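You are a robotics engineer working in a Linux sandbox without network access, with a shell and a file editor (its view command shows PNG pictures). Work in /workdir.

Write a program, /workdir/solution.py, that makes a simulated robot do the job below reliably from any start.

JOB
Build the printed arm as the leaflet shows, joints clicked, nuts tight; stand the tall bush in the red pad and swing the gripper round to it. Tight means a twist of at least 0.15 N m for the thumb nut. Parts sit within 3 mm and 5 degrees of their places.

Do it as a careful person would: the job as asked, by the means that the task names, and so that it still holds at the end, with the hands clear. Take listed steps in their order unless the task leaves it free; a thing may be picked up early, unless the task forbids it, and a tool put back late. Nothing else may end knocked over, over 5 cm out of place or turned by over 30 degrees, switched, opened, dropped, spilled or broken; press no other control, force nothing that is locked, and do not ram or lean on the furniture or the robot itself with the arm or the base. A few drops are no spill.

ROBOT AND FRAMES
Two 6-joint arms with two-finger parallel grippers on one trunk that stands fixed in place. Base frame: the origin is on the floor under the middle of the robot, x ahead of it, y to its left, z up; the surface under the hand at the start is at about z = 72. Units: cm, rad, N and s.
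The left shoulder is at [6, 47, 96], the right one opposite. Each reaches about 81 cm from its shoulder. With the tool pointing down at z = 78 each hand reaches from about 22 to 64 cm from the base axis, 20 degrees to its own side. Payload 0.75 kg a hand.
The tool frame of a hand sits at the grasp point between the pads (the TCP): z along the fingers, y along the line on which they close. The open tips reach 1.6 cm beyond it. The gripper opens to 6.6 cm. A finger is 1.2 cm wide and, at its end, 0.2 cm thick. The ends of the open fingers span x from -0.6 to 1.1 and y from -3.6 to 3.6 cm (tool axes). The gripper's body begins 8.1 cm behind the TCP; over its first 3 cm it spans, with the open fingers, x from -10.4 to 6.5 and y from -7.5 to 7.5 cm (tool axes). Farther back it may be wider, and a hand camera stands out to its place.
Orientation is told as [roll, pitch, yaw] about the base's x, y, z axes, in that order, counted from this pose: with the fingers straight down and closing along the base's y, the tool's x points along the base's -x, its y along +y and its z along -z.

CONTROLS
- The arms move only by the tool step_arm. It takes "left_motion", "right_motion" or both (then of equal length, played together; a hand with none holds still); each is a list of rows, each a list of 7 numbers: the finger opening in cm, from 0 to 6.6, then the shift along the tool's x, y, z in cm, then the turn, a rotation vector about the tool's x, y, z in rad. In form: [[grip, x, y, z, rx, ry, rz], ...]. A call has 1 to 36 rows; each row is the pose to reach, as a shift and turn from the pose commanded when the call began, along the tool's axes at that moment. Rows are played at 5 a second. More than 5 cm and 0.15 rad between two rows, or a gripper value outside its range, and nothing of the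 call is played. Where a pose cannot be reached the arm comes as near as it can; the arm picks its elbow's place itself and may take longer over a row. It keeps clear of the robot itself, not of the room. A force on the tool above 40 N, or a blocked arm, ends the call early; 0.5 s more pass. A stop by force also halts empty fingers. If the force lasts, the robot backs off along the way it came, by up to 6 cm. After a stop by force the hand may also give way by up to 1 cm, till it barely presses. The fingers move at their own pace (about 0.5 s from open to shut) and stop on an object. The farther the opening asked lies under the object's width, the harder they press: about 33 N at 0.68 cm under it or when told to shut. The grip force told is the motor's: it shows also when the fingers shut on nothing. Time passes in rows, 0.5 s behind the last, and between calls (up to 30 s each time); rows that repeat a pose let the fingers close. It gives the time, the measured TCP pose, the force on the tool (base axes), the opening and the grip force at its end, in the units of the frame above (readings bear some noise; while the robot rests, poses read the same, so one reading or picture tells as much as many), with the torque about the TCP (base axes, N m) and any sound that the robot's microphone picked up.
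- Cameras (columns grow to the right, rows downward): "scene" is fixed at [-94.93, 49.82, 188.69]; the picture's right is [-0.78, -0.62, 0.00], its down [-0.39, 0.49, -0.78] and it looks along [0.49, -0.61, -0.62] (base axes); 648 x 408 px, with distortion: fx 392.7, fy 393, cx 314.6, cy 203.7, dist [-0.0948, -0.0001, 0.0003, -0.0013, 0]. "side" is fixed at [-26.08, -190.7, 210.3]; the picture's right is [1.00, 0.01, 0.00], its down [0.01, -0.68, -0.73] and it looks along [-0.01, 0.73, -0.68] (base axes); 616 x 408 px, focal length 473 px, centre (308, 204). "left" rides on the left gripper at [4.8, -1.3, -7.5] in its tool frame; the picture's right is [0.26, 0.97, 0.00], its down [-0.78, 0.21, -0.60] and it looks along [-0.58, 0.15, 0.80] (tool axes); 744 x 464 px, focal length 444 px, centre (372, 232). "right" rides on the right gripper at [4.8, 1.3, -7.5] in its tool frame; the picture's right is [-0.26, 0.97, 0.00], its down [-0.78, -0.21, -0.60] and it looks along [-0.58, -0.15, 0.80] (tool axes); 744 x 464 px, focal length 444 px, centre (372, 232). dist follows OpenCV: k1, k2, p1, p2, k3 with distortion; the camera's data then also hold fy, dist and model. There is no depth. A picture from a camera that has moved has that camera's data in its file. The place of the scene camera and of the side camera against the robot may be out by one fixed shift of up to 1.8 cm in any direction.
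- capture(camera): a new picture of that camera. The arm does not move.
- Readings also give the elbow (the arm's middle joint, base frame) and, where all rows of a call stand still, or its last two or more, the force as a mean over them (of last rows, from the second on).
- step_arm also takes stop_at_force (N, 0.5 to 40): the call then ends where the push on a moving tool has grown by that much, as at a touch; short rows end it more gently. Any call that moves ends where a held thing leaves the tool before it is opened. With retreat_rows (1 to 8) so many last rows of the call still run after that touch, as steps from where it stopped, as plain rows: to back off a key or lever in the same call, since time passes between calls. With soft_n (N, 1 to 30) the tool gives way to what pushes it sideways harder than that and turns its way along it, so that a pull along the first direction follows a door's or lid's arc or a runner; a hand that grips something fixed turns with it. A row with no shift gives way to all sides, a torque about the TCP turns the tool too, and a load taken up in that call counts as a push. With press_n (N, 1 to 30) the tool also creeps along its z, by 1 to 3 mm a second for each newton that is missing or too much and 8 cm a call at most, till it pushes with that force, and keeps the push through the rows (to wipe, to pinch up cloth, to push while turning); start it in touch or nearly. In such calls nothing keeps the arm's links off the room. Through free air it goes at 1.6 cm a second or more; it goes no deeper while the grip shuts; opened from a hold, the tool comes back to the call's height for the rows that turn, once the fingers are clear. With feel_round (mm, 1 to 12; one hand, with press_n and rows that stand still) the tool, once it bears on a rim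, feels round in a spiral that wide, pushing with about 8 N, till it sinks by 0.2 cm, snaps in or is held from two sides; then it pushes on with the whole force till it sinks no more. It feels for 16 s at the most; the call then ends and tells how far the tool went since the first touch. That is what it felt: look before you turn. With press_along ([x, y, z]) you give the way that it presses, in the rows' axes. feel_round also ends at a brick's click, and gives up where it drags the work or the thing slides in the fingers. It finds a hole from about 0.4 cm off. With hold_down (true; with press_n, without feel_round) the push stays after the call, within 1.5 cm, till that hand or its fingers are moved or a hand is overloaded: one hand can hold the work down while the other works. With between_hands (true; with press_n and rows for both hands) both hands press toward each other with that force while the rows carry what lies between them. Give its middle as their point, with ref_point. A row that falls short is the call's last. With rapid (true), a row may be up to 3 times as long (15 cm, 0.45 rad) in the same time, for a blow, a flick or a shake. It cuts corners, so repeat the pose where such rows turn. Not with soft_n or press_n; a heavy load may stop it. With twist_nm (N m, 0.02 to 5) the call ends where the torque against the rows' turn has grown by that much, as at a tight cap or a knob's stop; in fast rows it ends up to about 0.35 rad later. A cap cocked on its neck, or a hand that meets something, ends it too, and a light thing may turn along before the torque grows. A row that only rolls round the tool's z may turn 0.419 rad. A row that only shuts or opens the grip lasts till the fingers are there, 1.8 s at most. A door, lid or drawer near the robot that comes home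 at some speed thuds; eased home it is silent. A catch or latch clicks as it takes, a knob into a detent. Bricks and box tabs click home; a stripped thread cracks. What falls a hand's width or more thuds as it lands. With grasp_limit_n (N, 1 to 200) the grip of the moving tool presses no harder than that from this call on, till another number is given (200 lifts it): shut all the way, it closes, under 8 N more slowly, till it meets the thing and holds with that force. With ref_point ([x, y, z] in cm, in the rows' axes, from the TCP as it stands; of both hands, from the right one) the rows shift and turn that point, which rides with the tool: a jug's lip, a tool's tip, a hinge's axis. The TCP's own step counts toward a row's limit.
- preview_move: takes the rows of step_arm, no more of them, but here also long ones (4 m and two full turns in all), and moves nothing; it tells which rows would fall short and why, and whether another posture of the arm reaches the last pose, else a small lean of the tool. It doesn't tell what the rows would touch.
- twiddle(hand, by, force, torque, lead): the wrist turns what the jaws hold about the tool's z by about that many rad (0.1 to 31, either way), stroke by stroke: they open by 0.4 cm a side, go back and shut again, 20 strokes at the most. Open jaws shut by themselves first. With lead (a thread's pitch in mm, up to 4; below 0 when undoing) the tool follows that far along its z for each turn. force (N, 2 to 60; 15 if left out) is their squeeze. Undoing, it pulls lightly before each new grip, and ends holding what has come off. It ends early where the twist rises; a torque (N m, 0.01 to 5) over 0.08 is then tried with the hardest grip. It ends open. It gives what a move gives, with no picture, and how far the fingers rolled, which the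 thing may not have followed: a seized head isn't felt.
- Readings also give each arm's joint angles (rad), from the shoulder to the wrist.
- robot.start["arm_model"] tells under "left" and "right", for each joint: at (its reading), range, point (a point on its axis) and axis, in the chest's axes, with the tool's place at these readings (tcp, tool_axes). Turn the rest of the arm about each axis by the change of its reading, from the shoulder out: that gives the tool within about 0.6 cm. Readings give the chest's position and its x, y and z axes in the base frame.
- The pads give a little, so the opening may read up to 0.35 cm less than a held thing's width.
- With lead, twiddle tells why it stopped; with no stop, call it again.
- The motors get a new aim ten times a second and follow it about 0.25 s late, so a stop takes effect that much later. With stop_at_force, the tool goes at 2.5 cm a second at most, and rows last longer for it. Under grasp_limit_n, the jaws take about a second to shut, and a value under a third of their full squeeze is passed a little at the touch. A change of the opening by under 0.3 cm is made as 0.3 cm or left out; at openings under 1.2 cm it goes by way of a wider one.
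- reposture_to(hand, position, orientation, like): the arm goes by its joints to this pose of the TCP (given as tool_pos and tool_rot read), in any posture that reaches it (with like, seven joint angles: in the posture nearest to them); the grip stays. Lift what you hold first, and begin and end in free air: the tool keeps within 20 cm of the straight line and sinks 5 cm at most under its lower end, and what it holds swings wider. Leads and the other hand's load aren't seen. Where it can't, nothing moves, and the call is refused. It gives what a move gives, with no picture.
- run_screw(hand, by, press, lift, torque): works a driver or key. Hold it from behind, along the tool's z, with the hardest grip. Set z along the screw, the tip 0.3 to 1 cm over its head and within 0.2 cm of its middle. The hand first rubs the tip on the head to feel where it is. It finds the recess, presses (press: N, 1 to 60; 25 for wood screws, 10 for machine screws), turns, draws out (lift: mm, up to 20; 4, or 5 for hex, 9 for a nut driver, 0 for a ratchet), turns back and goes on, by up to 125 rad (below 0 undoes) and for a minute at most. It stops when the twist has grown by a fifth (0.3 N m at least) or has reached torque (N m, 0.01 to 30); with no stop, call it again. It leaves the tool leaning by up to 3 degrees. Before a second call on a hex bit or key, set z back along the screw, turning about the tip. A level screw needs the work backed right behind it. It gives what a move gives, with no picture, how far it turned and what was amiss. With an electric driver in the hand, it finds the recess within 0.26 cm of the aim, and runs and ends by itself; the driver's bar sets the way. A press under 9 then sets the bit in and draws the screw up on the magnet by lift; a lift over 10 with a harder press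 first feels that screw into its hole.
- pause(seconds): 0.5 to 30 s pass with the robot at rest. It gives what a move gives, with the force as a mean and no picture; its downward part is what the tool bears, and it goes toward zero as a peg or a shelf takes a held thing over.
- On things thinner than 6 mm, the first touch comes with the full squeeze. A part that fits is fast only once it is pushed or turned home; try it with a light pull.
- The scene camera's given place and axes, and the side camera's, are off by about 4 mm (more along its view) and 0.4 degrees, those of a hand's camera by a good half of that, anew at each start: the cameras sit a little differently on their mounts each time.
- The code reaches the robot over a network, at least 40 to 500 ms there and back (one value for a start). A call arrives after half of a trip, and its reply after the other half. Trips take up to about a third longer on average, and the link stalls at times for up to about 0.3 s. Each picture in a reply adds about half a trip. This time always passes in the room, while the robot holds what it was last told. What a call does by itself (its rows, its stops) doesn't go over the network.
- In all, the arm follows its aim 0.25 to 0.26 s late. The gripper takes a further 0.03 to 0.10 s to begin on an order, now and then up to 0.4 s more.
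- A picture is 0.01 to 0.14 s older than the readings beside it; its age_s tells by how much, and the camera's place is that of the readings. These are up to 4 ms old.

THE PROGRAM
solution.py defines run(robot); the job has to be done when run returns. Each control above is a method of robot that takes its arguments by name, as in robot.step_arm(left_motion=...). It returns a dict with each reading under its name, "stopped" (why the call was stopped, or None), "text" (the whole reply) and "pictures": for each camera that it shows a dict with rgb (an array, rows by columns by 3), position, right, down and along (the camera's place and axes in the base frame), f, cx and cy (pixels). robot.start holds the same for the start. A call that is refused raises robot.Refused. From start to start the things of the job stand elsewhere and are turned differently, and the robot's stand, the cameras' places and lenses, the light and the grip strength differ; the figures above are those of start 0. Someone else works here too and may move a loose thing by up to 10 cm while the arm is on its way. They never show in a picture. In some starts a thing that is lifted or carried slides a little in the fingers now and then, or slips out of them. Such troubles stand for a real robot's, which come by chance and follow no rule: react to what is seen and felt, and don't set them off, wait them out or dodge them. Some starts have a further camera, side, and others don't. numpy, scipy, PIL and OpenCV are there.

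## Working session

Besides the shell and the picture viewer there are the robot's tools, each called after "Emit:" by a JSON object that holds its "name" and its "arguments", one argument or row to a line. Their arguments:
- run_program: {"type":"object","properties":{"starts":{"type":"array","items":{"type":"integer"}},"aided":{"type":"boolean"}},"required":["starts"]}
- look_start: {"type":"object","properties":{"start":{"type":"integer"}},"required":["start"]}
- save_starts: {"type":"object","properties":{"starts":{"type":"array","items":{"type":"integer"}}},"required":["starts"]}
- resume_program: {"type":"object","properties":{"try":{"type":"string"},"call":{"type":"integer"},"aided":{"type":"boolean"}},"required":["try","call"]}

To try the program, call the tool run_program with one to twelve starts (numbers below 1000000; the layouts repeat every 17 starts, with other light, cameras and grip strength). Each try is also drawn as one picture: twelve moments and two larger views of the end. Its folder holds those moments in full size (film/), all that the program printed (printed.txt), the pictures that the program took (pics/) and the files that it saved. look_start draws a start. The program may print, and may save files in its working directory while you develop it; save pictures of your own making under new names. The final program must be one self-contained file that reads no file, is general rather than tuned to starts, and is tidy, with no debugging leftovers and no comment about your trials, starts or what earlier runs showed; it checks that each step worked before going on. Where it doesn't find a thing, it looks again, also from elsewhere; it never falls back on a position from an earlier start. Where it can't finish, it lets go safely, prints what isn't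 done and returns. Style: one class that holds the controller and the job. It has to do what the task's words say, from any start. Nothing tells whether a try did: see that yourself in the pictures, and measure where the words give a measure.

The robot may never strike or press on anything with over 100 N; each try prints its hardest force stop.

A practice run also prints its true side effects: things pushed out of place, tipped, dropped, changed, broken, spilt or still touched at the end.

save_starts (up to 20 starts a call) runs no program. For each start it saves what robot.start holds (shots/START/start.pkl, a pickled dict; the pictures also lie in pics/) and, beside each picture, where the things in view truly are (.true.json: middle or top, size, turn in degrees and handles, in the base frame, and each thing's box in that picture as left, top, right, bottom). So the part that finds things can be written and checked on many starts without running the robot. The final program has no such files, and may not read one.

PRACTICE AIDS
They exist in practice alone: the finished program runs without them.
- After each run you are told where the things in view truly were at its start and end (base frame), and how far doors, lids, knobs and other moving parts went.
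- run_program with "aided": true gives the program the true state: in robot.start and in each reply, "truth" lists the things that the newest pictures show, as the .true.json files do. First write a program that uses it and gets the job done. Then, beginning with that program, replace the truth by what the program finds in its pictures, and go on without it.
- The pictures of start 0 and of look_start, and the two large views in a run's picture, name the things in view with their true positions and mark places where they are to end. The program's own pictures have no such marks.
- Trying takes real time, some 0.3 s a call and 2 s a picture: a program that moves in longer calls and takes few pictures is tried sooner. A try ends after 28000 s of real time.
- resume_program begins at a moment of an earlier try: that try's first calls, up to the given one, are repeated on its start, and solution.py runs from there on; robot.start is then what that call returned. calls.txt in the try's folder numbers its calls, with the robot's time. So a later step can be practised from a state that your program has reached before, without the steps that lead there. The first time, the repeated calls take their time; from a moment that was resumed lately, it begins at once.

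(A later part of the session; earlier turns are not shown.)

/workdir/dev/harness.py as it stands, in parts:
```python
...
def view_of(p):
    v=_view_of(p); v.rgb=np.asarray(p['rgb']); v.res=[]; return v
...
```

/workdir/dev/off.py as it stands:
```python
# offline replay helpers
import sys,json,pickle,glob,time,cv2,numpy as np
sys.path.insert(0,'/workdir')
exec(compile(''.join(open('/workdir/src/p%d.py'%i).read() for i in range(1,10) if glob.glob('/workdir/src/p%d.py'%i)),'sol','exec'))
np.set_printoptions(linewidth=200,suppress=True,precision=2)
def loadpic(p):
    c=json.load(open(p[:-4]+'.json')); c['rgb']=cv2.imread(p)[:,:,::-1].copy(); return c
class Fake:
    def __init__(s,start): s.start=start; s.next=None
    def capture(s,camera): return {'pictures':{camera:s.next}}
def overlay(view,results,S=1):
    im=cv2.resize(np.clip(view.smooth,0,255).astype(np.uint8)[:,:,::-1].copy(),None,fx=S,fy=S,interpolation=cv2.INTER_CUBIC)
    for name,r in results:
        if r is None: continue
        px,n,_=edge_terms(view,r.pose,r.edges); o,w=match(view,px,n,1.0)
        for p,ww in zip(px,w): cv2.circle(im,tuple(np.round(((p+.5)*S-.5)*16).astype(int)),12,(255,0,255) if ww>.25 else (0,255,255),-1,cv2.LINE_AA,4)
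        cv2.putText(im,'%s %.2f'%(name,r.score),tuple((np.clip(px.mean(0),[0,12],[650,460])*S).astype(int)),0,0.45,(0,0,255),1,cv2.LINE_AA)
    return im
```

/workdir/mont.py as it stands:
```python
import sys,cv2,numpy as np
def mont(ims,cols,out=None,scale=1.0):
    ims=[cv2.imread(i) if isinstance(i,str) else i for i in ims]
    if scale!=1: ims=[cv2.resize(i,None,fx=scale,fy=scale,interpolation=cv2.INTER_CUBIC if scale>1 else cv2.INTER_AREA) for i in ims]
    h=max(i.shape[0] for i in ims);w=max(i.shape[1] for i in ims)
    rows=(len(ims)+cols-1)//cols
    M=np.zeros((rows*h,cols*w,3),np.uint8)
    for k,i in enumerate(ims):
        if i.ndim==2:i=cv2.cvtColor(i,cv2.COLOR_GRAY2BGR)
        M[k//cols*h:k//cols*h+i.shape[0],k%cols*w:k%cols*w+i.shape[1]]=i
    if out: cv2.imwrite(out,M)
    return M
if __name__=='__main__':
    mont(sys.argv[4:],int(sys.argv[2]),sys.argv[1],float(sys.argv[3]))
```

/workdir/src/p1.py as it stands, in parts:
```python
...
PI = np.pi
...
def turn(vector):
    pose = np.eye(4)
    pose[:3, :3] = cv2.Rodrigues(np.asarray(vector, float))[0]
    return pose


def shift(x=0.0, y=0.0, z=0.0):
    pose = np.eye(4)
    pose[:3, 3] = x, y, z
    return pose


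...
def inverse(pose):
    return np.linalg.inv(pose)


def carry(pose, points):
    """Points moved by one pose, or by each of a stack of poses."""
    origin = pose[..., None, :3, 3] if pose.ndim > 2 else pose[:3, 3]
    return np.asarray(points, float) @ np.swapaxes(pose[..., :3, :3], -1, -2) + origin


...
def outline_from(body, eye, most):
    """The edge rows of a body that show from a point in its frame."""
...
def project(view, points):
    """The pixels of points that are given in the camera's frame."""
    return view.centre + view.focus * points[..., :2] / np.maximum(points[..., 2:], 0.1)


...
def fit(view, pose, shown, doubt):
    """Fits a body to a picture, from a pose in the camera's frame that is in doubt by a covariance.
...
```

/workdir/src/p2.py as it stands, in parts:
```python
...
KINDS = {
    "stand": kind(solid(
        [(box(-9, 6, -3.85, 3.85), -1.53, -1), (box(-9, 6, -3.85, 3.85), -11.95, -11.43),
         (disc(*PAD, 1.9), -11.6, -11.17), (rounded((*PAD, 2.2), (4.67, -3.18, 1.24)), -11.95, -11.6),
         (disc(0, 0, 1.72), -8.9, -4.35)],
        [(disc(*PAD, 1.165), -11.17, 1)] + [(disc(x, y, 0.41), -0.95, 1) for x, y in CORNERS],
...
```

Emit:
{"name": "run_program", "arguments": {
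  "starts": [0,1,2,4,5,7],
  "aided": true
}}

```text
start 0: the program ran to its end; ended at 545 s after 314 calls; force stops 0; side effects: arm bracket is still touched; picture: runs/024_start0/film.png
truly, at the start (base frame, cm): arm foot middle [55.3, 15.9, 73.2], turned -66.0 degrees; gear motor middle [43.8, 7.7, 73.9], turned -120.0 degrees; motor clamp middle [31.3, -3.5, 72.5], turned -93.0 degrees; tall bush middle [29.1, -19.5, 73.8], turned -100.0 degrees; arm column middle [63.6, 7.4, 76.6], turned -106.0 degrees; shoulder bracket middle [67.9, 16.5, 75.6], turned -92.0 degrees; upper arm middle [55.1, -27.5, 73.6], turned -90.0 degrees; forearm middle [48.8, -25.5, 73.2], turned -12.0 degrees; elbow cap middle [32.5, -13.1, 72.7], turned -96.0 degrees; gripper body middle [38.9, -21.4, 73.2], turned -101.0 degrees; gripper finger middle [37.1, -28.5, 72.6], turned -93.0 degrees; gripper finger middle [37.1, -32.9, 72.6], turned -78.0 degrees; thumb nut middle [40.7, 29.3, 72.7], turned 143.0 degrees; thumb nut middle [35.4, 8.6, 72.7], turned -177.0 degrees; thumb nut middle [41.4, 22.0, 72.7], turned -163.0 degrees; thumb nut middle [35.8, 20.8, 72.7], turned -177.0 degrees
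truly, at the end (base frame, cm): arm foot middle [52.5, 0.5, 85.4], turned -75.0 degrees; gear motor middle [43.8, 7.7, 73.9], turned -120.0 degrees; motor clamp middle [31.3, -3.5, 72.5], turned -93.0 degrees; tall bush middle [29.1, -19.5, 73.8], turned -100.0 degrees; arm column middle [52.5, 0.5, 90.0], turned -75.0 degrees; shoulder bracket middle [52.3, 0.5, 99.3], turned -75.0 degrees; upper arm middle [55.1, -27.5, 73.6], turned -90.0 degrees; forearm middle [48.8, -25.5, 73.2], turned -12.0 degrees; elbow cap middle [32.5, -13.1, 72.7], turned -96.0 degrees; gripper body middle [38.9, -21.4, 73.2], turned -101.0 degrees; gripper finger middle [37.1, -28.5, 72.6], turned -93.0 degrees; gripper finger middle [37.1, -32.9, 72.6], turned -78.0 degrees; thumb nut middle [40.7, 29.3, 72.7], turned 143.0 degrees; thumb nut middle [35.4, 8.6, 72.7], turned -177.0 degrees; thumb nut middle [41.4, 22.0, 72.7], turned -163.0 degrees; thumb nut middle [35.8, 20.8, 72.7], turned -177.0 degrees

start 1: the program ran to its end; ended at 394 s after 291 calls; force stops 0; side effects: arm bracket is still touched; picture: runs/024_start1/film.png
truly, at the start (base frame, cm): arm foot middle [50.5, 16.0, 73.2], turned -96.0 degrees; gear motor middle [43.7, 5.4, 73.9], turned -103.0 degrees; motor clamp middle [32.8, -5.6, 72.5], turned -63.0 degrees; tall bush middle [28.0, -22.1, 73.8], turned -71.0 degrees; arm column middle [66.6, 9.5, 76.6], turned -87.0 degrees; shoulder bracket middle [65.9, 18.1, 75.6], turned -114.0 degrees; upper arm middle [55.7, -18.0, 73.6], turned -86.0 degrees; forearm middle [49.5, -19.9, 73.2], turned 0.0 degrees; elbow cap middle [39.5, -23.3, 72.7], turned -119.0 degrees; gripper body middle [41.7, -15.7, 73.2], turned -105.0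 degrees; gripper finger middle [49.4, -33.1, 72.6], turned -71.0 degrees; gripper finger middle [35.6, -30.0, 72.6], turned -129.0 degrees; thumb nut middle [28.4, 16.1, 72.7], turned -152.0 degrees; thumb nut middle [39.6, 14.9, 72.7], turned 166.0 degrees; thumb nut middle [34.4, 13.7, 72.7], turned 173.0 degrees; thumb nut middle [40.4, 23.7, 72.7], turned 173.0 degrees
truly, at the end (base frame, cm): arm foot middle [52.5, 0.5, 85.4], turned -75.0 degrees; gear motor middle [43.7, 5.4, 73.9], turned -103.0 degrees; motor clamp middle [32.8, -5.6, 72.5], turned -63.0 degrees; tall bush middle [28.0, -22.1, 73.8], turned -71.0 degrees; arm column middle [52.5, 0.5, 90.0], turned -75.0 degrees; shoulder bracket middle [52.5, 0.4, 99.3], turned -75.0 degrees; upper arm middle [55.7, -18.0, 73.6], turned -86.0 degrees; forearm middle [49.5, -19.9, 73.2], turned 0.0 degrees; elbow cap middle [39.5, -23.3, 72.7], turned -119.0 degrees; gripper body middle [41.7, -15.7, 73.2], turned -105.0 degrees; gripper finger middle [49.4, -33.1, 72.6], turned -71.0 degrees; gripper finger middle [35.6, -30.0, 72.6], turned -129.0 degrees; thumb nut middle [28.4, 16.1, 72.7], turned -152.0 degrees; thumb nut middle [39.6, 14.9, 72.7], turned 166.0 degrees; thumb nut middle [34.4, 13.7, 72.7], turned 173.0 degrees; thumb nut middle [40.4, 23.7, 72.7], turned 173.0 degrees

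start 2: the program ran to its end; ended at 143 s after 97 calls; force stops 0; side effects: arm column is still touched; picture: runs/024_start2/film.png
truly, at the start (base frame, cm): arm foot middle [48.3, 16.7, 73.2], turned -61.0 degrees; gear motor middle [42.0, 2.5, 73.9], turned -100.0 degrees; motor clamp middle [35.9, -9.2, 72.5], turned -90.0 degrees; tall bush middle [29.0, -13.2, 73.8], turned -112.0 degrees; arm column middle [58.7, 9.8, 76.6], turned -120.0 degrees; shoulder bracket middle [60.2, 24.4, 75.6], turned -77.0 degrees; upper arm middle [59.2, -20.4, 73.6], turned -90.0 degrees; forearm middle [50.5, -19.6, 73.2], turned 7.0 degrees; elbow cap middle [29.9, -7.3, 72.7], turned -71.0 degrees; gripper body middle [41.7, -17.4, 73.2], turned -73.0 degrees; gripper finger middle [32.9, -27.8, 72.6], turned -81.0 degrees; gripper finger middle [45.2, -33.6, 72.6], turned -54.0 degrees; thumb nut middle [46.4, 26.1, 72.7], turned 175.0 degrees; thumb nut middle [29.8, 11.5, 72.7], turned -159.0 degrees; thumb nut middle [40.1, 23.5, 72.7], turned -150.0 degrees; thumb nut middle [37.7, 13.8, 72.7], turned 148.0 degrees
truly, at the end (base frame, cm): arm foot middle [52.5, 0.5, 85.4], turned -74.0 degrees; gear motor middle [42.0, 2.5, 73.9], turned -100.0 degrees; motor clamp middle [35.9, -9.2, 72.5], turned -90.0 degrees; tall bush middle [29.0, -13.2, 73.8], turned -112.0 degrees; arm column middle [58.4, 9.9, 78.9], turned -123.0 degrees; shoulder bracket middle [60.2, 24.4, 75.6], turned -77.0 degrees; upper arm middle [59.2, -20.4, 73.6], turned -90.0 degrees; forearm middle [50.5, -19.6, 73.2], turned 7.0 degrees; elbow cap middle [29.9, -7.3, 72.7], turned -71.0 degrees; gripper body middle [41.7, -17.4, 73.2], turned -73.0 degrees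; gripper finger middle [32.9, -27.8, 72.6], turned -81.0 degrees; gripper finger middle [45.2, -33.6, 72.6], turned -54.0 degrees; thumb nut middle [46.4, 26.1, 72.7], turned 175.0 degrees; thumb nut middle [29.8, 11.5, 72.7], turned -159.0 degrees; thumb nut middle [40.1, 23.5, 72.7], turned -150.0 degrees; thumb nut middle [37.7, 13.8, 72.7], turned 148.0 degrees

start 4: the program ran to its end; ended at 403 s after 284 calls; force stops 0; side effects: arm bracket is still touched; picture: runs/024_start4/film.png
truly, at the start (base frame, cm): arm foot middle [49.8, 23.8, 73.2], turned -66.0 degrees; gear motor middle [41.7, 7.8, 73.9], turned -66.0 degrees; motor clamp middle [31.6, -9.0, 72.5], turned -117.0 degrees; tall bush middle [30.0, -21.6, 73.8], turned -93.0 degrees; arm column middle [56.1, 12.3, 76.6], turned -121.0 degrees; shoulder bracket middle [62.4, 20.7, 75.6], turned -78.0 degrees; upper arm middle [57.4, -21.4, 73.6], turned -76.0 degrees; forearm middle [48.8, -25.6, 73.2], turned -12.0 degrees; elbow cap middle [46.2, -13.3, 72.7], turned -93.0 degrees; gripper body middle [39.2, -21.9, 73.2], turned -93.0 degrees; gripper finger middle [38.1, -28.3, 72.6], turned -78.0 degrees; gripper finger middle [33.2, -34.5, 72.6], turned -110.0 degrees; thumb nut middle [33.3, 15.6, 72.7], turned 174.0 degrees; thumb nut middle [29.3, 9.6, 72.7], turned 154.0 degrees; thumb nut middle [31.0, 28.4, 72.7], turned 168.0 degrees; thumb nut middle [37.6, 23.6, 72.7], turned -158.0 degrees
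truly, at the end (base frame, cm): arm foot middle [52.4, 0.5, 85.4], turned -75.0 degrees; gear motor middle [41.7, 7.8, 73.9], turned -66.0 degrees; motor clamp middle [31.6, -9.0, 72.5], turned -117.0 degrees; tall bush middle [30.0, -21.6, 73.8], turned -93.0 degrees; arm column middle [52.4, 0.5, 90.0], turned -74.0 degrees; shoulder bracket middle [52.6, 0.7, 99.3], turned -74.0 degrees; upper arm middle [57.4, -21.4, 73.6], turned -76.0 degrees; forearm middle [48.8, -25.6, 73.2], turned -12.0 degrees; gripper body middle [39.2, -21.9, 73.2], turned -93.0 degrees; gripper finger middle [38.1, -28.3, 72.6], turned -78.0 degrees; gripper finger middle [33.2, -34.5, 72.6], turned -110.0 degrees; thumb nut middle [33.3, 15.6, 72.7], turned 174.0 degrees; thumb nut middle [29.3, 9.6, 72.7], turned 154.0 degrees; thumb nut middle [31.0, 28.4, 72.7], turned 168.0 degrees; thumb nut middle [37.6, 23.6, 72.7], turned -158.0 degrees; waist hub middle [52.5, 0.5, 83.7], turned to -0.0 degrees (shut 0.0, open -75.0)
truly, parts that move: waist hub turns from 0 (shut) to -75 (open) degrees: -0 at the start, -0 to -0 on the way, -0 at the end

start 5: the program ran to its end; ended at 347 s after 259 calls; force stops 0; side effects: arm bracket is still touched; picture: runs/024_start5/film.png
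truly, at the start (base frame, cm): arm foot middle [53.6, 24.2, 73.2], turned -117.0 degrees; gear motor middle [43.2, 7.4, 73.9], turned -122.0 degrees; motor clamp middle [32.6, -7.5, 72.5], turned -94.0 degrees; tall bush middle [40.3, -17.7, 73.8], turned -121.0 degrees; arm column middle [57.8, 12.5, 76.6], turned -88.0 degrees; shoulder bracket middle [70.2, 18.3, 75.6], turned -70.0 degrees; upper arm middle [57.4, -26.3, 73.6], turned -106.0 degrees; forearm middle [48.8, -25.5, 73.2], turned -12.0 degrees; elbow cap middle [32.3, -20.8, 72.7], turned -109.0 degrees; gripper body middle [52.5, -13.2, 73.2], turned -110.0 degrees; gripper finger middle [36.5, -27.1, 72.6], turned -79.0 degrees; gripper finger middle [38.6, -33.6, 72.6], turned -94.0 degrees; thumb nut middle [34.5, 15.3, 72.7], turned -165.0 degrees; thumb nut middle [33.0, 10.0, 72.7], turned 160.0 degrees; thumb nut middle [40.8, 21.8, 72.7], turned 180.0 degrees; thumb nut middle [34.8, 22.6, 72.7], turned -163.0 degrees
truly, at the end (base frame, cm): arm foot middle [52.5, 0.5, 85.4], turned -75.0 degrees; gear motor middle [43.2, 7.4, 73.9], turned -122.0 degrees; motor clamp middle [32.6, -7.5, 72.5], turned -94.0 degrees; tall bush middle [40.3, -17.7, 73.8], turned -121.0 degrees; arm column middle [52.5, 0.5, 90.0], turned -75.0 degrees; shoulder bracket middle [52.4, 0.6, 99.4], turned -74.0 degrees; upper arm middle [57.4, -26.3, 73.6], turned -106.0 degrees; forearm middle [48.8, -25.5, 73.2], turned -12.0 degrees; elbow cap middle [29.0, -27.2, 72.7], turned -112.0 degrees; gripper body middle [52.5, -13.2, 73.2], turned -110.0 degrees; gripper finger middle [36.5, -27.1, 72.6], turned -79.0 degrees; gripper finger middle [38.6, -33.6, 72.6], turned -94.0 degrees; thumb nut middle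 [34.5, 15.3, 72.7], turned -165.0 degrees; thumb nut middle [33.0, 10.0, 72.7], turned 160.0 degrees; thumb nut middle [40.8, 21.8, 72.7], turned 180.0 degrees; thumb nut middle [34.8, 22.6, 72.7], turned -163.0 degrees

start 7: the program ran to its end; ended at 431 s after 261 calls; force stops 1, the hardest at 40 N; side effects: arm bracket is still touched; picture: runs/024_start7/film.png
truly, at the start (base frame, cm): arm foot middle [51.2, 11.6, 73.2], turned -99.0 degrees; gear motor middle [37.8, 9.5, 73.9], turned -87.0 degrees; motor clamp middle [39.3, -8.1, 72.5], turned -82.0 degrees; tall bush middle [49.7, -9.8, 73.8], turned -76.0 degrees; arm column middle [61.2, 19.2, 76.6], turned -87.0 degrees; shoulder bracket middle [71.1, 14.3, 75.6], turned -122.0 degrees; upper arm middle [60.5, -16.9, 73.6], turned -93.0 degrees; forearm middle [54.0, -28.1, 73.2], turned 4.0 degrees; elbow cap middle [52.0, -14.9, 72.7], turned -83.0 degrees; gripper body middle [45.1, -18.9, 73.2], turned -98.0 degrees; gripper finger middle [41.2, -27.0, 72.6], turned -79.0 degrees; gripper finger middle [45.6, -35.3, 72.6], turned -71.0 degrees; thumb nut middle [34.6, 21.0, 72.7], turned 164.0 degrees; thumb nut middle [37.6, 15.3, 72.7], turned 157.0 degrees; thumb nut middle [48.1, 22.5, 72.7], turned -159.0 degrees; thumb nut middle [42.5, 23.9, 72.7], turned 178.0 degrees
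truly, at the end (base frame, cm): arm foot middle [57.5, 0.5, 85.4], turned -75.0 degrees; gear motor middle [37.8, 9.5, 73.9], turned -87.0 degrees; motor clamp middle [39.3, -8.1, 72.5], turned -82.0 degrees; tall bush middle [49.7, -9.8, 73.8], turned -76.0 degrees; arm column middle [57.5, 0.5, 90.0], turned -75.0 degrees; shoulder bracket middle [57.3, 0.4, 99.5], turned -74.0 degrees; upper arm middle [60.5, -16.9, 73.6], turned -93.0 degrees; forearm middle [54.0, -28.1, 73.2], turned 4.0 degrees; gripper body middle [45.1, -18.9, 73.2], turned -98.0 degrees; gripper finger middle [41.2, -27.0, 72.6], turned -79.0 degrees; gripper finger middle [45.6, -35.3, 72.6], turned -71.0 degrees; thumb nut middle [34.6, 21.0, 72.7], turned 164.0 degrees; thumb nut middle [37.6, 15.3, 72.7], turned 157.0 degrees; thumb nut middle [48.1, 22.5, 72.7], turned -159.0 degrees; thumb nut middle [42.5, 23.9, 72.7], turned 178.0 degrees; waist hub middle [57.5, 0.5, 83.7], turned to -0.1 degrees (shut 0.0, open -75.0)
truly, parts that move: waist hub turns from 0 (shut) to -75 (open) degrees: -0 at the start, -0.1 to -0 on the way, -0.1 at the end
```

```bash
cd /workdir; for s in 0 1 2 7; do echo "== $s"; grep -v "adv " runs/024_start$s/log.txt | cut -c1-190 | grep -v "bear\|lowered" | tail -42 | awk '!/^  File|^    /' | tail -$([ $s = 0 ] && echo 42 || echo 14); done
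```

```text
== 0
125 224 CHECKPOINT released foot
125 224 CHECKPOINT step 1 real 163
125 224 CHECKPOINT step 2 real 163
125 224 CHECKPOINT step 3 real 163
125 224   plan column left to table 7.4 w1.0 t48 r0  
138 246   picked  open 0.88 inhand [ 1.   0.1  0.9 -0.2 -0.1 -0.2]
138 246 CHECKPOINT picked column
150 265   looked [-0.8 -0.7  0.1  0.1 -0.1  0.4] sd [1.4 1.6 0.5 0.4 0.3 0.4] hub -0.3 [29.5, 14.1, 76.7] y-150.0 t0
154 271   released [-1.5  1.   0.1  0.  -0.   0.3] sd [1.4 1.4 0.2 0.2 0.2 0.5] hub -0.3 [29.6, 14.0, 76.6] y-150.0 t0
154 271 CHECKPOINT released column
154 271   plan column left to foot 1.8 w2.4 t42 r0  
168 294   picked  open 2.30 inhand [-0.5 -0.4  0.5 -0.2 -0.  -0. ]
168 294 CHECKPOINT picked column
177 312   above [-0.  -0.4 20.4 -0.4  0.8 -0.5] sd [0.3 0.5 0.5 0.3 0.2 0.3] hub -0.5 [52.4, 0.4, 92.1] y-74.0 t1
189 330   looked [-0.2  0.3  0.9  0.1 -0.6  0.6] sd [0.3 0.5 0.5 0.3 0.2 0.4] hub -0.9 [52.4, 0.6, 90.1] y-74.0 t1
194 342    ! step_arm heard: snap ['heard']
200 349   looked [-0.2  0.3 -0.   0.1 -0.4 -0. ] sd [0.3 0.5 0.4 0.3 0.2 0.4] hub -0.9 [52.4, 0.6, 90.1] y-75.0 t0
205 357   released [ 0.3  0.2  0.  -0.2 -0.3 -0.2] sd [0.3 0.3 0.2 0.3 0.2 0.3] hub -0.8 [52.5, 0.5, 90.0] y-74.0 t0
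205 357 CHECKPOINT released column
205 357 CHECKPOINT step 4 real 248
205 357   plan bracket left to column 5.9 w1.2 t62 r0  
218 382   picked  open 1.14 inhand [-0.   3.3 -0.5  2.   0.   0.1]
218 382 CHECKPOINT picked bracket
223 400 PEEK 223
230 415   above [-0.7 -0.4 18.1 -0.3  0.7  0.7] sd [0.6 0.3 0.5 0.3 0.3 0.3] hub -0.6 [52.5, 0.5, 98.9] y-74.0 t1
241 432   looked [-0.6 -5.5 12.7 -2.7 -0.3 -0.3] sd [0.6 0.3 0.5 0.3 0.3 0.4] hub -0.5 [52.1, 0.5, 98.4] y-75.0 t3
249 444   above [-3.  -1.5 18.8 -1.   0.6 -0.1] sd [0.6 0.3 0.5 0.3 0.3 0.4] hub -0.5 [52.3, 0.7, 99.0] y-75.0 t1
260 461   looked [-0.1 -0.2 12.2 -1.2 -0.5 -0.3] sd [0.6 0.3 0.5 0.3 0.3 0.4] hub -0.4 [52.5, 0.5, 98.4] y-75.0 t2
266 470   above [-0.5 -1.2 17.6 -0.4  0.6  0.2] sd [0.6 0.3 0.5 0.2 0.3 0.4] hub -0.4 [52.4, 0.5, 98.9] y-74.0 t1
277 486   looked [ 0.2 -0.5 12.1 -1.1 -1.2  0.2] sd [0.6 0.3 0.5 0.3 0.3 0.4] hub -0.6 [52.5, 0.5, 98.4] y-74.0 t2
283 495   above [-0.5 -0.2 17.9 -0.2  0.5  0.2] sd [0.6 0.3 0.5 0.2 0.3 0.4] hub -0.6 [52.5, 0.5, 98.9] y-74.0 t0
294 511   looked [-0.  -1.2 12.2 -1.2 -0.8 -0.3] sd [0.6 0.3 0.5 0.3 0.3 0.4] hub -0.6 [52.4, 0.5, 98.4] y-75.0 t1
300 520   above [-0.4 -1.4 18.3  0.   0.4  0.1] sd [0.6 0.3 0.5 0.2 0.3 0.4] hub -0.6 [52.3, 0.5, 99.0] y-75.0 t0
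312 539   looked [-0.2 -1.8 12.1 -0.9 -0.3 -0.1] sd [0.6 0.3 0.5 0.3 0.3 0.4] hub -0.5 [52.4, 0.5, 98.4] y-75.0 t1
314 544 Traceback (most recent call last):
RuntimeError: the bracket doesn't go on

== 1
189 271 PEEK 189
200 285   above [ 0.2  1.2 18.4 -0.3  0.9 -0.3] sd [0.2 0.6 0.3 0.3 0.2 0.3] hub 0.1 [52.7, 0.5, 98.9] y-74.0 t1
212 300   looked [-0.1  0.5 13.3  0.5 -0.3  0.2] sd [0.2 0.2 0.2 0.3 0.2 0.4] hub 0.2 [52.5, 0.6, 98.4] y-73.0 t1
216 304   above [-1.  -1.3 20.3 -0.1  0.5 -0. ] sd [0.2 0.2 0.2 0.2 0.2 0.3] hub 0.2 [52.4, 0.5, 99.1] y-74.0 t1
229 320   looked [ 0.1  0.1 13.2 -0.1  0.   0.4] sd [0.2 0.2 0.2 0.2 0.2 0.4] hub 0.4 [52.5, 0.5, 98.4] y-73.0 t0
238 329   above [-1.7  0.5 20.   0.7  1.7  0.4] sd [0.2 0.2 0.2 0.2 0.2 0.3] hub 0.4 [52.5, 0.6, 99.0] y-73.0 t2
250 344   looked [ 0.3 -0.5 13.3 -0.1 -0.4  0.3] sd [0.2 0.2 0.2 0.2 0.2 0.4] hub 0.3 [52.5, 0.5, 98.4] y-73.0 t0
258 352   above [-0.8 -0.2 21.7  0.5  1.   0.4] sd [0.2 0.2 0.2 0.2 0.2 0.3] hub 0.2 [52.5, 0.5, 99.2] y-73.0 t2
270 367   looked [ 0.6  0.2 13.3 -0.3 -0.3  0.7] sd [0.2 0.2 0.2 0.2 0.2 0.4] hub -0.4 [52.5, 0.5, 98.3] y-73.0 t0
277 374   above [-0.5 -0.6 19.9  0.6  1.5  0.4] sd [0.2 0.2 0.2 0.2 0.2 0.3] hub -0.5 [52.4, 0.4, 99.0] y-74.0 t2
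289 389   looked [-0.1  0.  13.3 -0.  -0.3  0.2] sd [0.2 0.2 0.1 0.2 0.2 0.3] hub -0.9 [52.5, 0.5, 98.3] y-74.0 t0
291 394 Traceback (most recent call last):
RuntimeError: the bracket doesn't go on

== 2
56 90 CHECKPOINT picked foot
67 104   above [ 0.5  0.8 29.  -0.5  0.6 -0.2] sd [0.2 0.7 0.2 0.2 0.2 0.3] hub -0.3 [52.6, 0.4, 88.4] y-75.0 t1
78 117   looked [-0.2 -1.   0.8  0.   0.  -0.3] sd [0.2 0.2 0.1 0.2 0.2 0.3] hub 1.1 [52.5, 0.5, 85.5] y-74.0 t0
83 123   released [ 0.1 -1.5  1.5  0.4 -0.1 -0.2] sd [0.2 0.2 0.2 0.3 0.2 0.3] hub 1.2 [52.5, 0.5, 85.4] y-74.0 t0
83 123 CHECKPOINT released foot
83 123 CHECKPOINT step 1 real 100
83 123 CHECKPOINT step 2 real 100
83 123 CHECKPOINT step 3 real 100
83 123   plan column left to table 7.0 w1.0 t42 r0  
96 140   picked  open 0.88 inhand [-0.   0.1 -0.1 -0.4  0.8 -2. ]
96 140 CHECKPOINT picked column
97 143 Traceback (most recent call last):
RuntimeError: no free way for the left arm

== 7
169 297 PEEK 169
179 315   above [ 1.1 -0.1 16.2 -1.8 -1.1 -0.5] sd [0.5 0.3 0.5 0.2 0.3 0.3] hub 0.1 [57.6, 0.5, 98.6] y-75.0 t2
189 329   looked [ 0.4 -1.4 13.2  0.   0.7  0.1] sd [0.6 0.4 0.5 0.3 0.3 0.4] hub 0.1 [57.3, 0.4, 98.4] y-74.0 t1
196 338   above [-0.5 -0.2 20.5 -0.2 -0.3  0.1] sd [0.6 0.4 0.5 0.3 0.3 0.3] hub 0.1 [57.4, 0.6, 99.1] y-74.0 t0
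207 354   looked [ 1.3  1.2 13.   0.   0.4  0.3] sd [0.6 0.4 0.6 0.3 0.3 0.4] hub -0.1 [57.5, 0.4, 98.4] y-74.0 t1
212 360   above [-0.1 -0.4 20.3 -0.5 -0.4 -0.3] sd [0.5 0.4 0.5 0.2 0.2 0.3] hub -0.2 [57.4, 0.5, 99.1] y-75.0 t0
226 380   looked [ 0.1  0.2 13.  -0.4  0.5  0.1] sd [0.6 0.4 0.6 0.3 0.3 0.4] hub -0.2 [57.4, 0.4, 98.4] y-75.0 t1
231 387   above [ 2.1 -2.  13.2 -1.  -0.9 -0.3] sd [0.6 0.4 0.5 0.2 0.3 0.3] hub -0.2 [57.3, 0.3, 98.4] y-75.0 t1
240 400   looked [-0.5  1.  13.   0.4  0.3  0.4] sd [0.6 0.4 0.5 0.3 0.3 0.3] hub -0.3 [57.5, 0.5, 98.4] y-74.0 t1
247 409   above [ 0.1 -0.2 19.6 -0.6 -0.3 -0.1] sd [0.6 0.4 0.5 0.2 0.2 0.3] hub -0.3 [57.5, 0.5, 99.0] y-75.0 t0
259 426   looked [-1.1 -1.3 13.4 -0.3  0.3  0.3] sd [0.6 0.4 0.6 0.3 0.3 0.4] hub -0.0 [57.2, 0.5, 98.4] y-74.0 t1
261 431 Traceback (most recent call last):
RuntimeError: the bracket doesn't go on
```

```bash
cd /workdir && grep PEEK runs/024_start*/log.txt; ls runs/024_start1/pics | tail -30 | head -12; python mont.py v/a.png 2 0.6 runs/024_start0/ov/0223.jpg runs/024_start1/ov/0189.jpg runs/024_start7/ov/0169.jpg runs/024_start5/ov/0$(grep PEEK runs/024_start5/log.txt | awk '{print $1}').jpg
```

```text
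runs/024_start0/log.txt:223 400 PEEK 223
runs/024_start1/log.txt:189 271 PEEK 189
runs/024_start4/log.txt:194 289 PEEK 194
runs/024_start5/log.txt:165 235 PEEK 165
runs/024_start7/log.txt:169 297 PEEK 169
251_right.json
251_right.png
264_left.json
264_left.png
265_right.json
265_right.png
273_left.json
273_left.png
274_right.json
274_right.png
286_left.json
286_left.png
```

View /workdir/v/a.png

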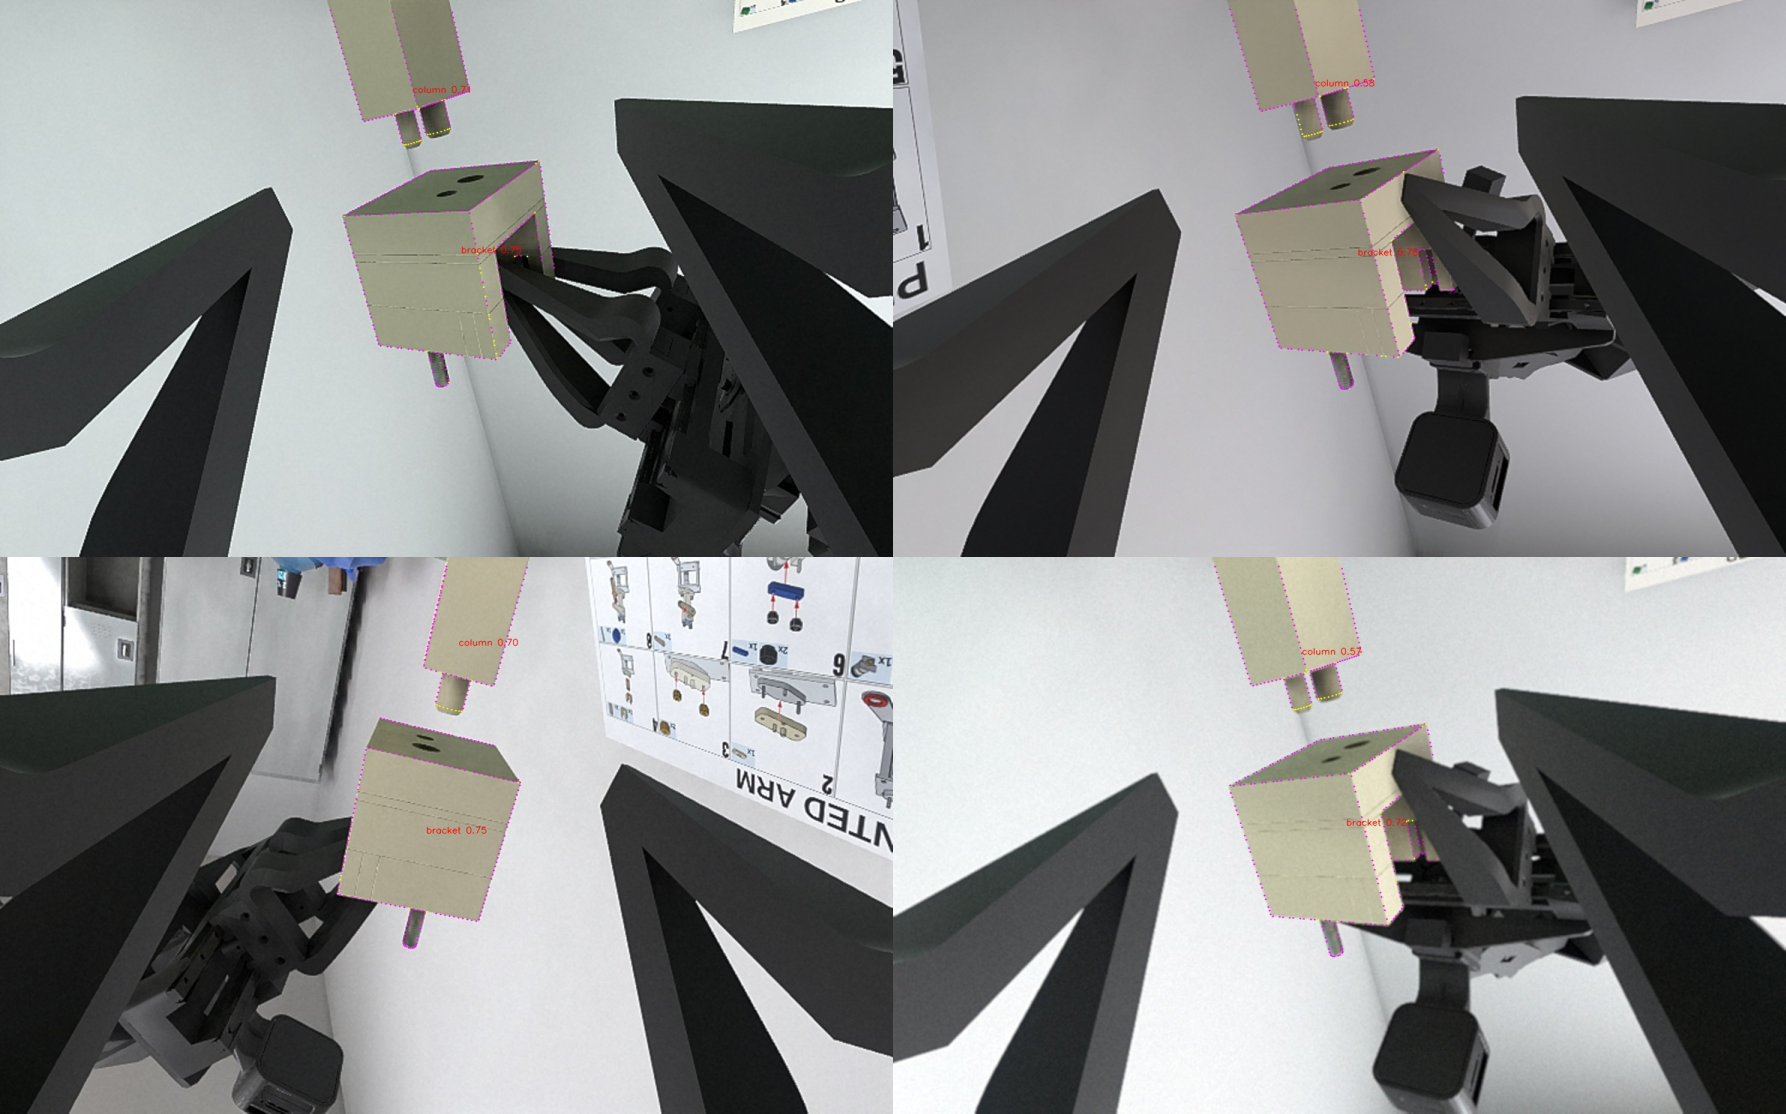

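```bash
cd /workdir && cat > dev/t34.py <<'EOF'
from off import *
import glob
def go(run,call,pts):
    f=sorted(glob.glob('/workdir/runs/%s/pics/%03d_*.png'%(run,call)))[0]; p=loadpic(f); v=view_of(p)
    K=np.array([[v.focus,0,v.centre[0]],[0,v.focus,v.centre[1]],[0,0,1]]); body=KINDS['bracket'].body; best=None
    c=np.array([(1.9*0+3.1,2.6,0),(-3.1,2.6,0),(-3.1,-2.6,0),(3.1,-2.6,0)],float)
    for rev in(1,-1):
      for r in range(4):
        ok,rv,tv=cv2.solvePnP(np.roll(c[::rev],r,0),np.array(pts,float)/1.2,K,None,flags=cv2.SOLVEPNP_IPPE)
        P=shift(*tv.ravel())@turn(rv.ravel())
        R=fit(v,P,lambda at:outline_from(body,inverse(at)[:3,3],420),np.diag(np.square([.3,.3,.3,.05,.05,.05])))
        if R and(best is None or R.score>best.score): best=R
    P=inverse(best.pose); g=v.smooth.mean(2); m=np.zeros(g.shape,np.uint8); cv2.fillConvexPoly(m,np.int32(project(v,carry(best.pose,c*.8))),1)
    # rectify
    xs,ys=np.meshgrid(np.arange(-3,3,.02),np.arange(-2.5,2.5,.02)); px=project(v,carry(best.pose,np.dstack([xs,ys,0*xs]).reshape(-1,3))).reshape(*xs.shape,2)
    im=cv2.remap(g,px.astype(np.float32),None,cv2.INTER_CUBIC); t=(np.median(im)+im[50:-50,50:-50].min())/2
    n,l,st,ce=cv2.connectedComponentsWithStats(np.uint8(im<t))
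    print(run,round(best.score,2),[(np.round(ce[i]*.02-[3,2.5],2),round(np.sqrt(st[i,4]/PI)*.02,2)) for i in range(1,n) if st[i,4]>200])
go('024_start0',223,[(345,215),(426,171),(539,161),(471,212)])
go('024_start1',189,[(1236-893,214),(1320-893,170),(1439-893,150),(1366-893,202)])
go('024_start7',169,[(366,747-557),(380,719-557),(497,746-557),(520,782-557)])
EOF
cd dev && python t34.py
```

```text
024_start0 0.1 [(array([-2.08, -1.19]), np.float64(1.32)), (array([2.71, 1.53]), np.float64(0.32))]Traceback (most recent call last):
  File "/workdir/dev/t34.py", line 20, in <module>
    go('024_start1',189,[(1236-893,214),(1320-893,170),(1439-893,150),(1366-893,202)])
    ~~^^^^^^^^^^^^^^^^^^^^^^^^^^^^^^^^^^^^^^^^^^^^^^^^^^^^^^^^^^^^^^^^^^^^^^^^^^^^^^^^
  File "/workdir/dev/t34.py", line 4, in go
    f=sorted(glob.glob('/workdir/runs/%s/pics/%03d_*.png'%(run,call)))[0]; p=loadpic(f); v=view_of(p)
      ~~~~~~~~~~~~~~~~~~~~~~~~~~~~~~~~~~~~~~~~~~~~~~~~~~~~~~~~~~~~~~~~^^^
IndexError: list index out of range
```

```bash
cd /workdir && ls runs/024_start0/pics | grep png | awk -F_ '$1>215 && $1<232' | tr '\n' ' '; ls runs/024_start1/pics | grep png | awk -F_ '$1>180 && $1<200' | tr '\n' ' '; ls runs/024_start7/pics | grep png | awk -F_ '$1>160 && $1<180' | tr '\n' ' '; ls runs/024_start0/ov | awk -F. '$1>215 && $1<232' | tr '\n' ' '; ls runs/024_start1/ov | awk -F. '$1>180 && $1<200' | tr '\n' ' ';
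```

```text
222_left.png 223_right.png 185_left.png 187_left.png 197_left.png 163_left.png 167_left.png 178_left.png 0218.jpg 0221.jpg 0223.jpg 0226.jpg 0229.jpg 0230.jpg 0185.jpg 0187.jpg 0189.jpg 0192.jpg 0199.jpg 
```

```bash
cd /workdir && cat > dev/t34.py <<'EOF'
from off import *
p=loadpic('/workdir/runs/024_start0/pics/223_right.png'); v=view_of(p)
K=np.array([[v.focus,0,v.centre[0]],[0,v.focus,v.centre[1]],[0,0,1]]); body=KINDS['bracket'].body
c=np.array([(3.1,2.6,0),(-3.1,2.6,0),(-3.1,-2.6,0),(3.1,-2.6,0),(3.1,2.6,5.4),(3.1,-2.6,5.4)],float)
pts=np.array([(345,215),(426,171),(539,161),(471,212),(380,345),(497,358)])/1.2
ok,rv,tv=cv2.solvePnP(c,pts,K,None,flags=cv2.SOLVEPNP_SQPNP)
P=shift(*tv.ravel())@turn(rv.ravel()); print(project(v,carry(P,c))-pts)
R=fit(v,P,lambda at:outline_from(body,inverse(at)[:3,3],420),np.diag(np.square([.1,.1,.1,.02,.02,.02])))
g=v.smooth.mean(2)
xs,ys=np.meshgrid(np.arange(-3,3,.02),np.arange(-2.5,2.5,.02)); px=project(v,carry(R.pose,np.dstack([xs,ys,0*xs]).reshape(-1,3))).reshape(*xs.shape,2)
im=cv2.remap(g,px.astype(np.float32),None,cv2.INTER_CUBIC); t=(np.median(im)+im[50:-50,50:-50].min())/2
n,l,st,ce=cv2.connectedComponentsWithStats(np.uint8(im<t))
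print(round(R.score,2),[(np.round(ce[i]*.02-[3,2.5],2),round(np.sqrt(st[i,4]/PI)*.02,2)) for i in range(1,n) if st[i,4]>200])
EOF
cd dev && python t34.py; cd ..; grep -v "adv " runs/024_start0/log.txt | awk '$1>=177 && $1<=205' | cut -c1-150;  grep "  \! " runs/024_start*/log.txt | cut -c1-170; cat runs/024_start*/log.txt | grep "plan\|survey" | cut -c1-100
```

```text
[[-1.02  0.98]
 [ 1.5  -0.39]
 [-1.38  0.28]
 [ 0.82 -0.48]
 [-0.82 -0.41]
 [ 0.9   0.07]]
0.04 [(array([-1.78, -1.91]), np.float64(1.03)), (array([1.19, 2.15]), np.float64(0.45)), (array([2.78, 2.39]), np.float64(0.17))]
177 312   above [-0.  -0.4 20.4 -0.4  0.8 -0.5] sd [0.3 0.5 0.5 0.3 0.2 0.3] hub -0.5 [52.4, 0.4, 92.1] y-74.0 t1
183 323   lowered [-0.   0.3  6.  -0.3  0.7 -0.4] 
184 325   bear 2 [ 0.   0.4  0.9 -0.5  0.   0.3] F [ 15. -11.   4.]
185 327   bear 2 [ 0.2  0.6  1.  -0.3 -0.3  0.4] F [13. -9.  7.]
186 328   bear 5 [ 0.3  0.4  1.  -0.3 -0.5  0.1] F [ 5. -2.  9.]
187 330   bear 10 [ 0.1  0.6  0.9 -0.  -0.3  0.1] F [-6.  3. 12.]
189 330   looked [-0.2  0.3  0.9  0.1 -0.6  0.6] sd [0.3 0.5 0.5 0.3 0.2 0.4] hub -0.9 [52.4, 0.6, 90.1] y-74.0 t1
191 336   bear 2 [ 1.   0.1  1.9  0.4 -0.7 -0.1] F [ 2. -1.  3.]
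192 338   bear 5 [ 0.6  0.4  1.6 -0.1 -0.5  0.1] F [ 2. -2.  8.]
193 340   bear 10 [ 0.6  0.5  1.5 -0.  -0.5 -0.1] F [-5.  4. 11.]
194 342    ! step_arm heard: snap ['heard']
194 342   bear 15 [ 0.2  0.2  0.5  0.1 -0.2 -0.5] F [-2.  0. 16.]
195 343   bear 15 [ 0.3  0.3  0.4  0.2 -0.2 -0.4] F [-1. -0. 16.]
196 345   bear 20 [ 0.4  0.6  0.3  0.3 -0.2 -0.3] F [10. -8. 24.]
197 347   bear 25 [ 0.4  0.9  0.3  0.3 -0.2 -0.2] F [ 4. -3. 27.]
198 349   bear 30 [ 0.4  1.1  0.3  0.3 -0.3 -0.3] F [10. -8. 33.]
200 349   looked [-0.2  0.3 -0.   0.1 -0.4 -0. ] sd [0.3 0.5 0.4 0.3 0.2 0.4] hub -0.9 [52.4, 0.6, 90.1] y-75.0 t0
205 357   released [ 0.3  0.2  0.  -0.2 -0.3 -0.2] sd [0.3 0.3 0.2 0.3 0.2 0.3] hub -0.8 [52.5, 0.5, 90.0] y-74.0 t0
205 357 CHECKPOINT released column
205 357 CHECKPOINT step 4 real 248
205 357   plan bracket left to column 5.9 w1.2 t62 r0  
runs/024_start0/log.txt:194 342    ! step_arm heard: snap ['heard']
runs/024_start1/log.txt:133 193    ! step_arm heard: snap ['heard']
runs/024_start4/log.txt:138 200    ! step_arm heard: snap ['heard']
runs/024_start7/log.txt:105 186    ! step_arm heard: snap ['heard']
runs/024_start7/log.txt:115 203    ! step_arm stopped in row 5 (left hand): the force on the tool passed its limit at 40 N (the readings are from after the stop); the com
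78 155 CHECKPOINT survey
78 155   plan foot left to hub 3.5 w4.5 t42 r0  
125 224   plan column left to table 7.4 w1.0 t48 r0  
154 271   plan column left to foot 1.8 w2.4 t42 r0  
205 357   plan bracket left to column 5.9 w1.2 t62 r0  
26 51 CHECKPOINT survey
26 51   plan foot left to hub 3.5 w4.5 t35 r0  
65 99   plan column left to table 7.1 w1.0 t48 r0  
92 134   plan column left to foot 1.8 w2.4 t42 r0  
144 204   plan bracket left to table 6.9 w1.2 t35 r0  
171 239   plan bracket left to column 2.6 w5.2 t48 r0  
26 44 CHECKPOINT survey
26 44   plan foot left to hub 3.9 w4.5 t42 r0  
43 71   plan foot left to hub 4.9 w4.5 t42 r0  
83 123   plan column left to table 7.0 w1.0 t42 r0  
26 48 CHECKPOINT survey
26 48   plan foot left to hub 3.3 w4.5 t48 r0  
69 103   plan column left to table 6.6 w1.0 t42 r0  
98 140   plan column left to foot 1.8 w2.4 t48 r0  
149 213   plan bracket left to column 3.8 w5.2 t42 r0  
178 262   plan bracket left to column 3.8 w5.2 t42 r0  
26 49 CHECKPOINT survey
26 49   plan foot left to hub 4.1 w4.5 t35 r0  
65 97   plan column left to foot 2.3 w2.4 t48 r0  
114 163   plan bracket left to table 9.4 w0.5 t48 r0  
116 170   plan bracket left to table 8.9 w0.5 t55 r0  
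147 207   plan bracket left to column 2.6 w5.2 t42 r0  
26 63 CHECKPOINT survey
26 63   plan foot left to hub 5.7 w1.0 t42 r0  
73 131   plan column left to foot 2.9 w2.4 t48 r0  
122 210   plan bracket left to table 12.9 w0.5 t55 r0  
152 265   plan bracket right to column 5.3 w1.2 t48 r0  grep: warning: stray \ before !
```

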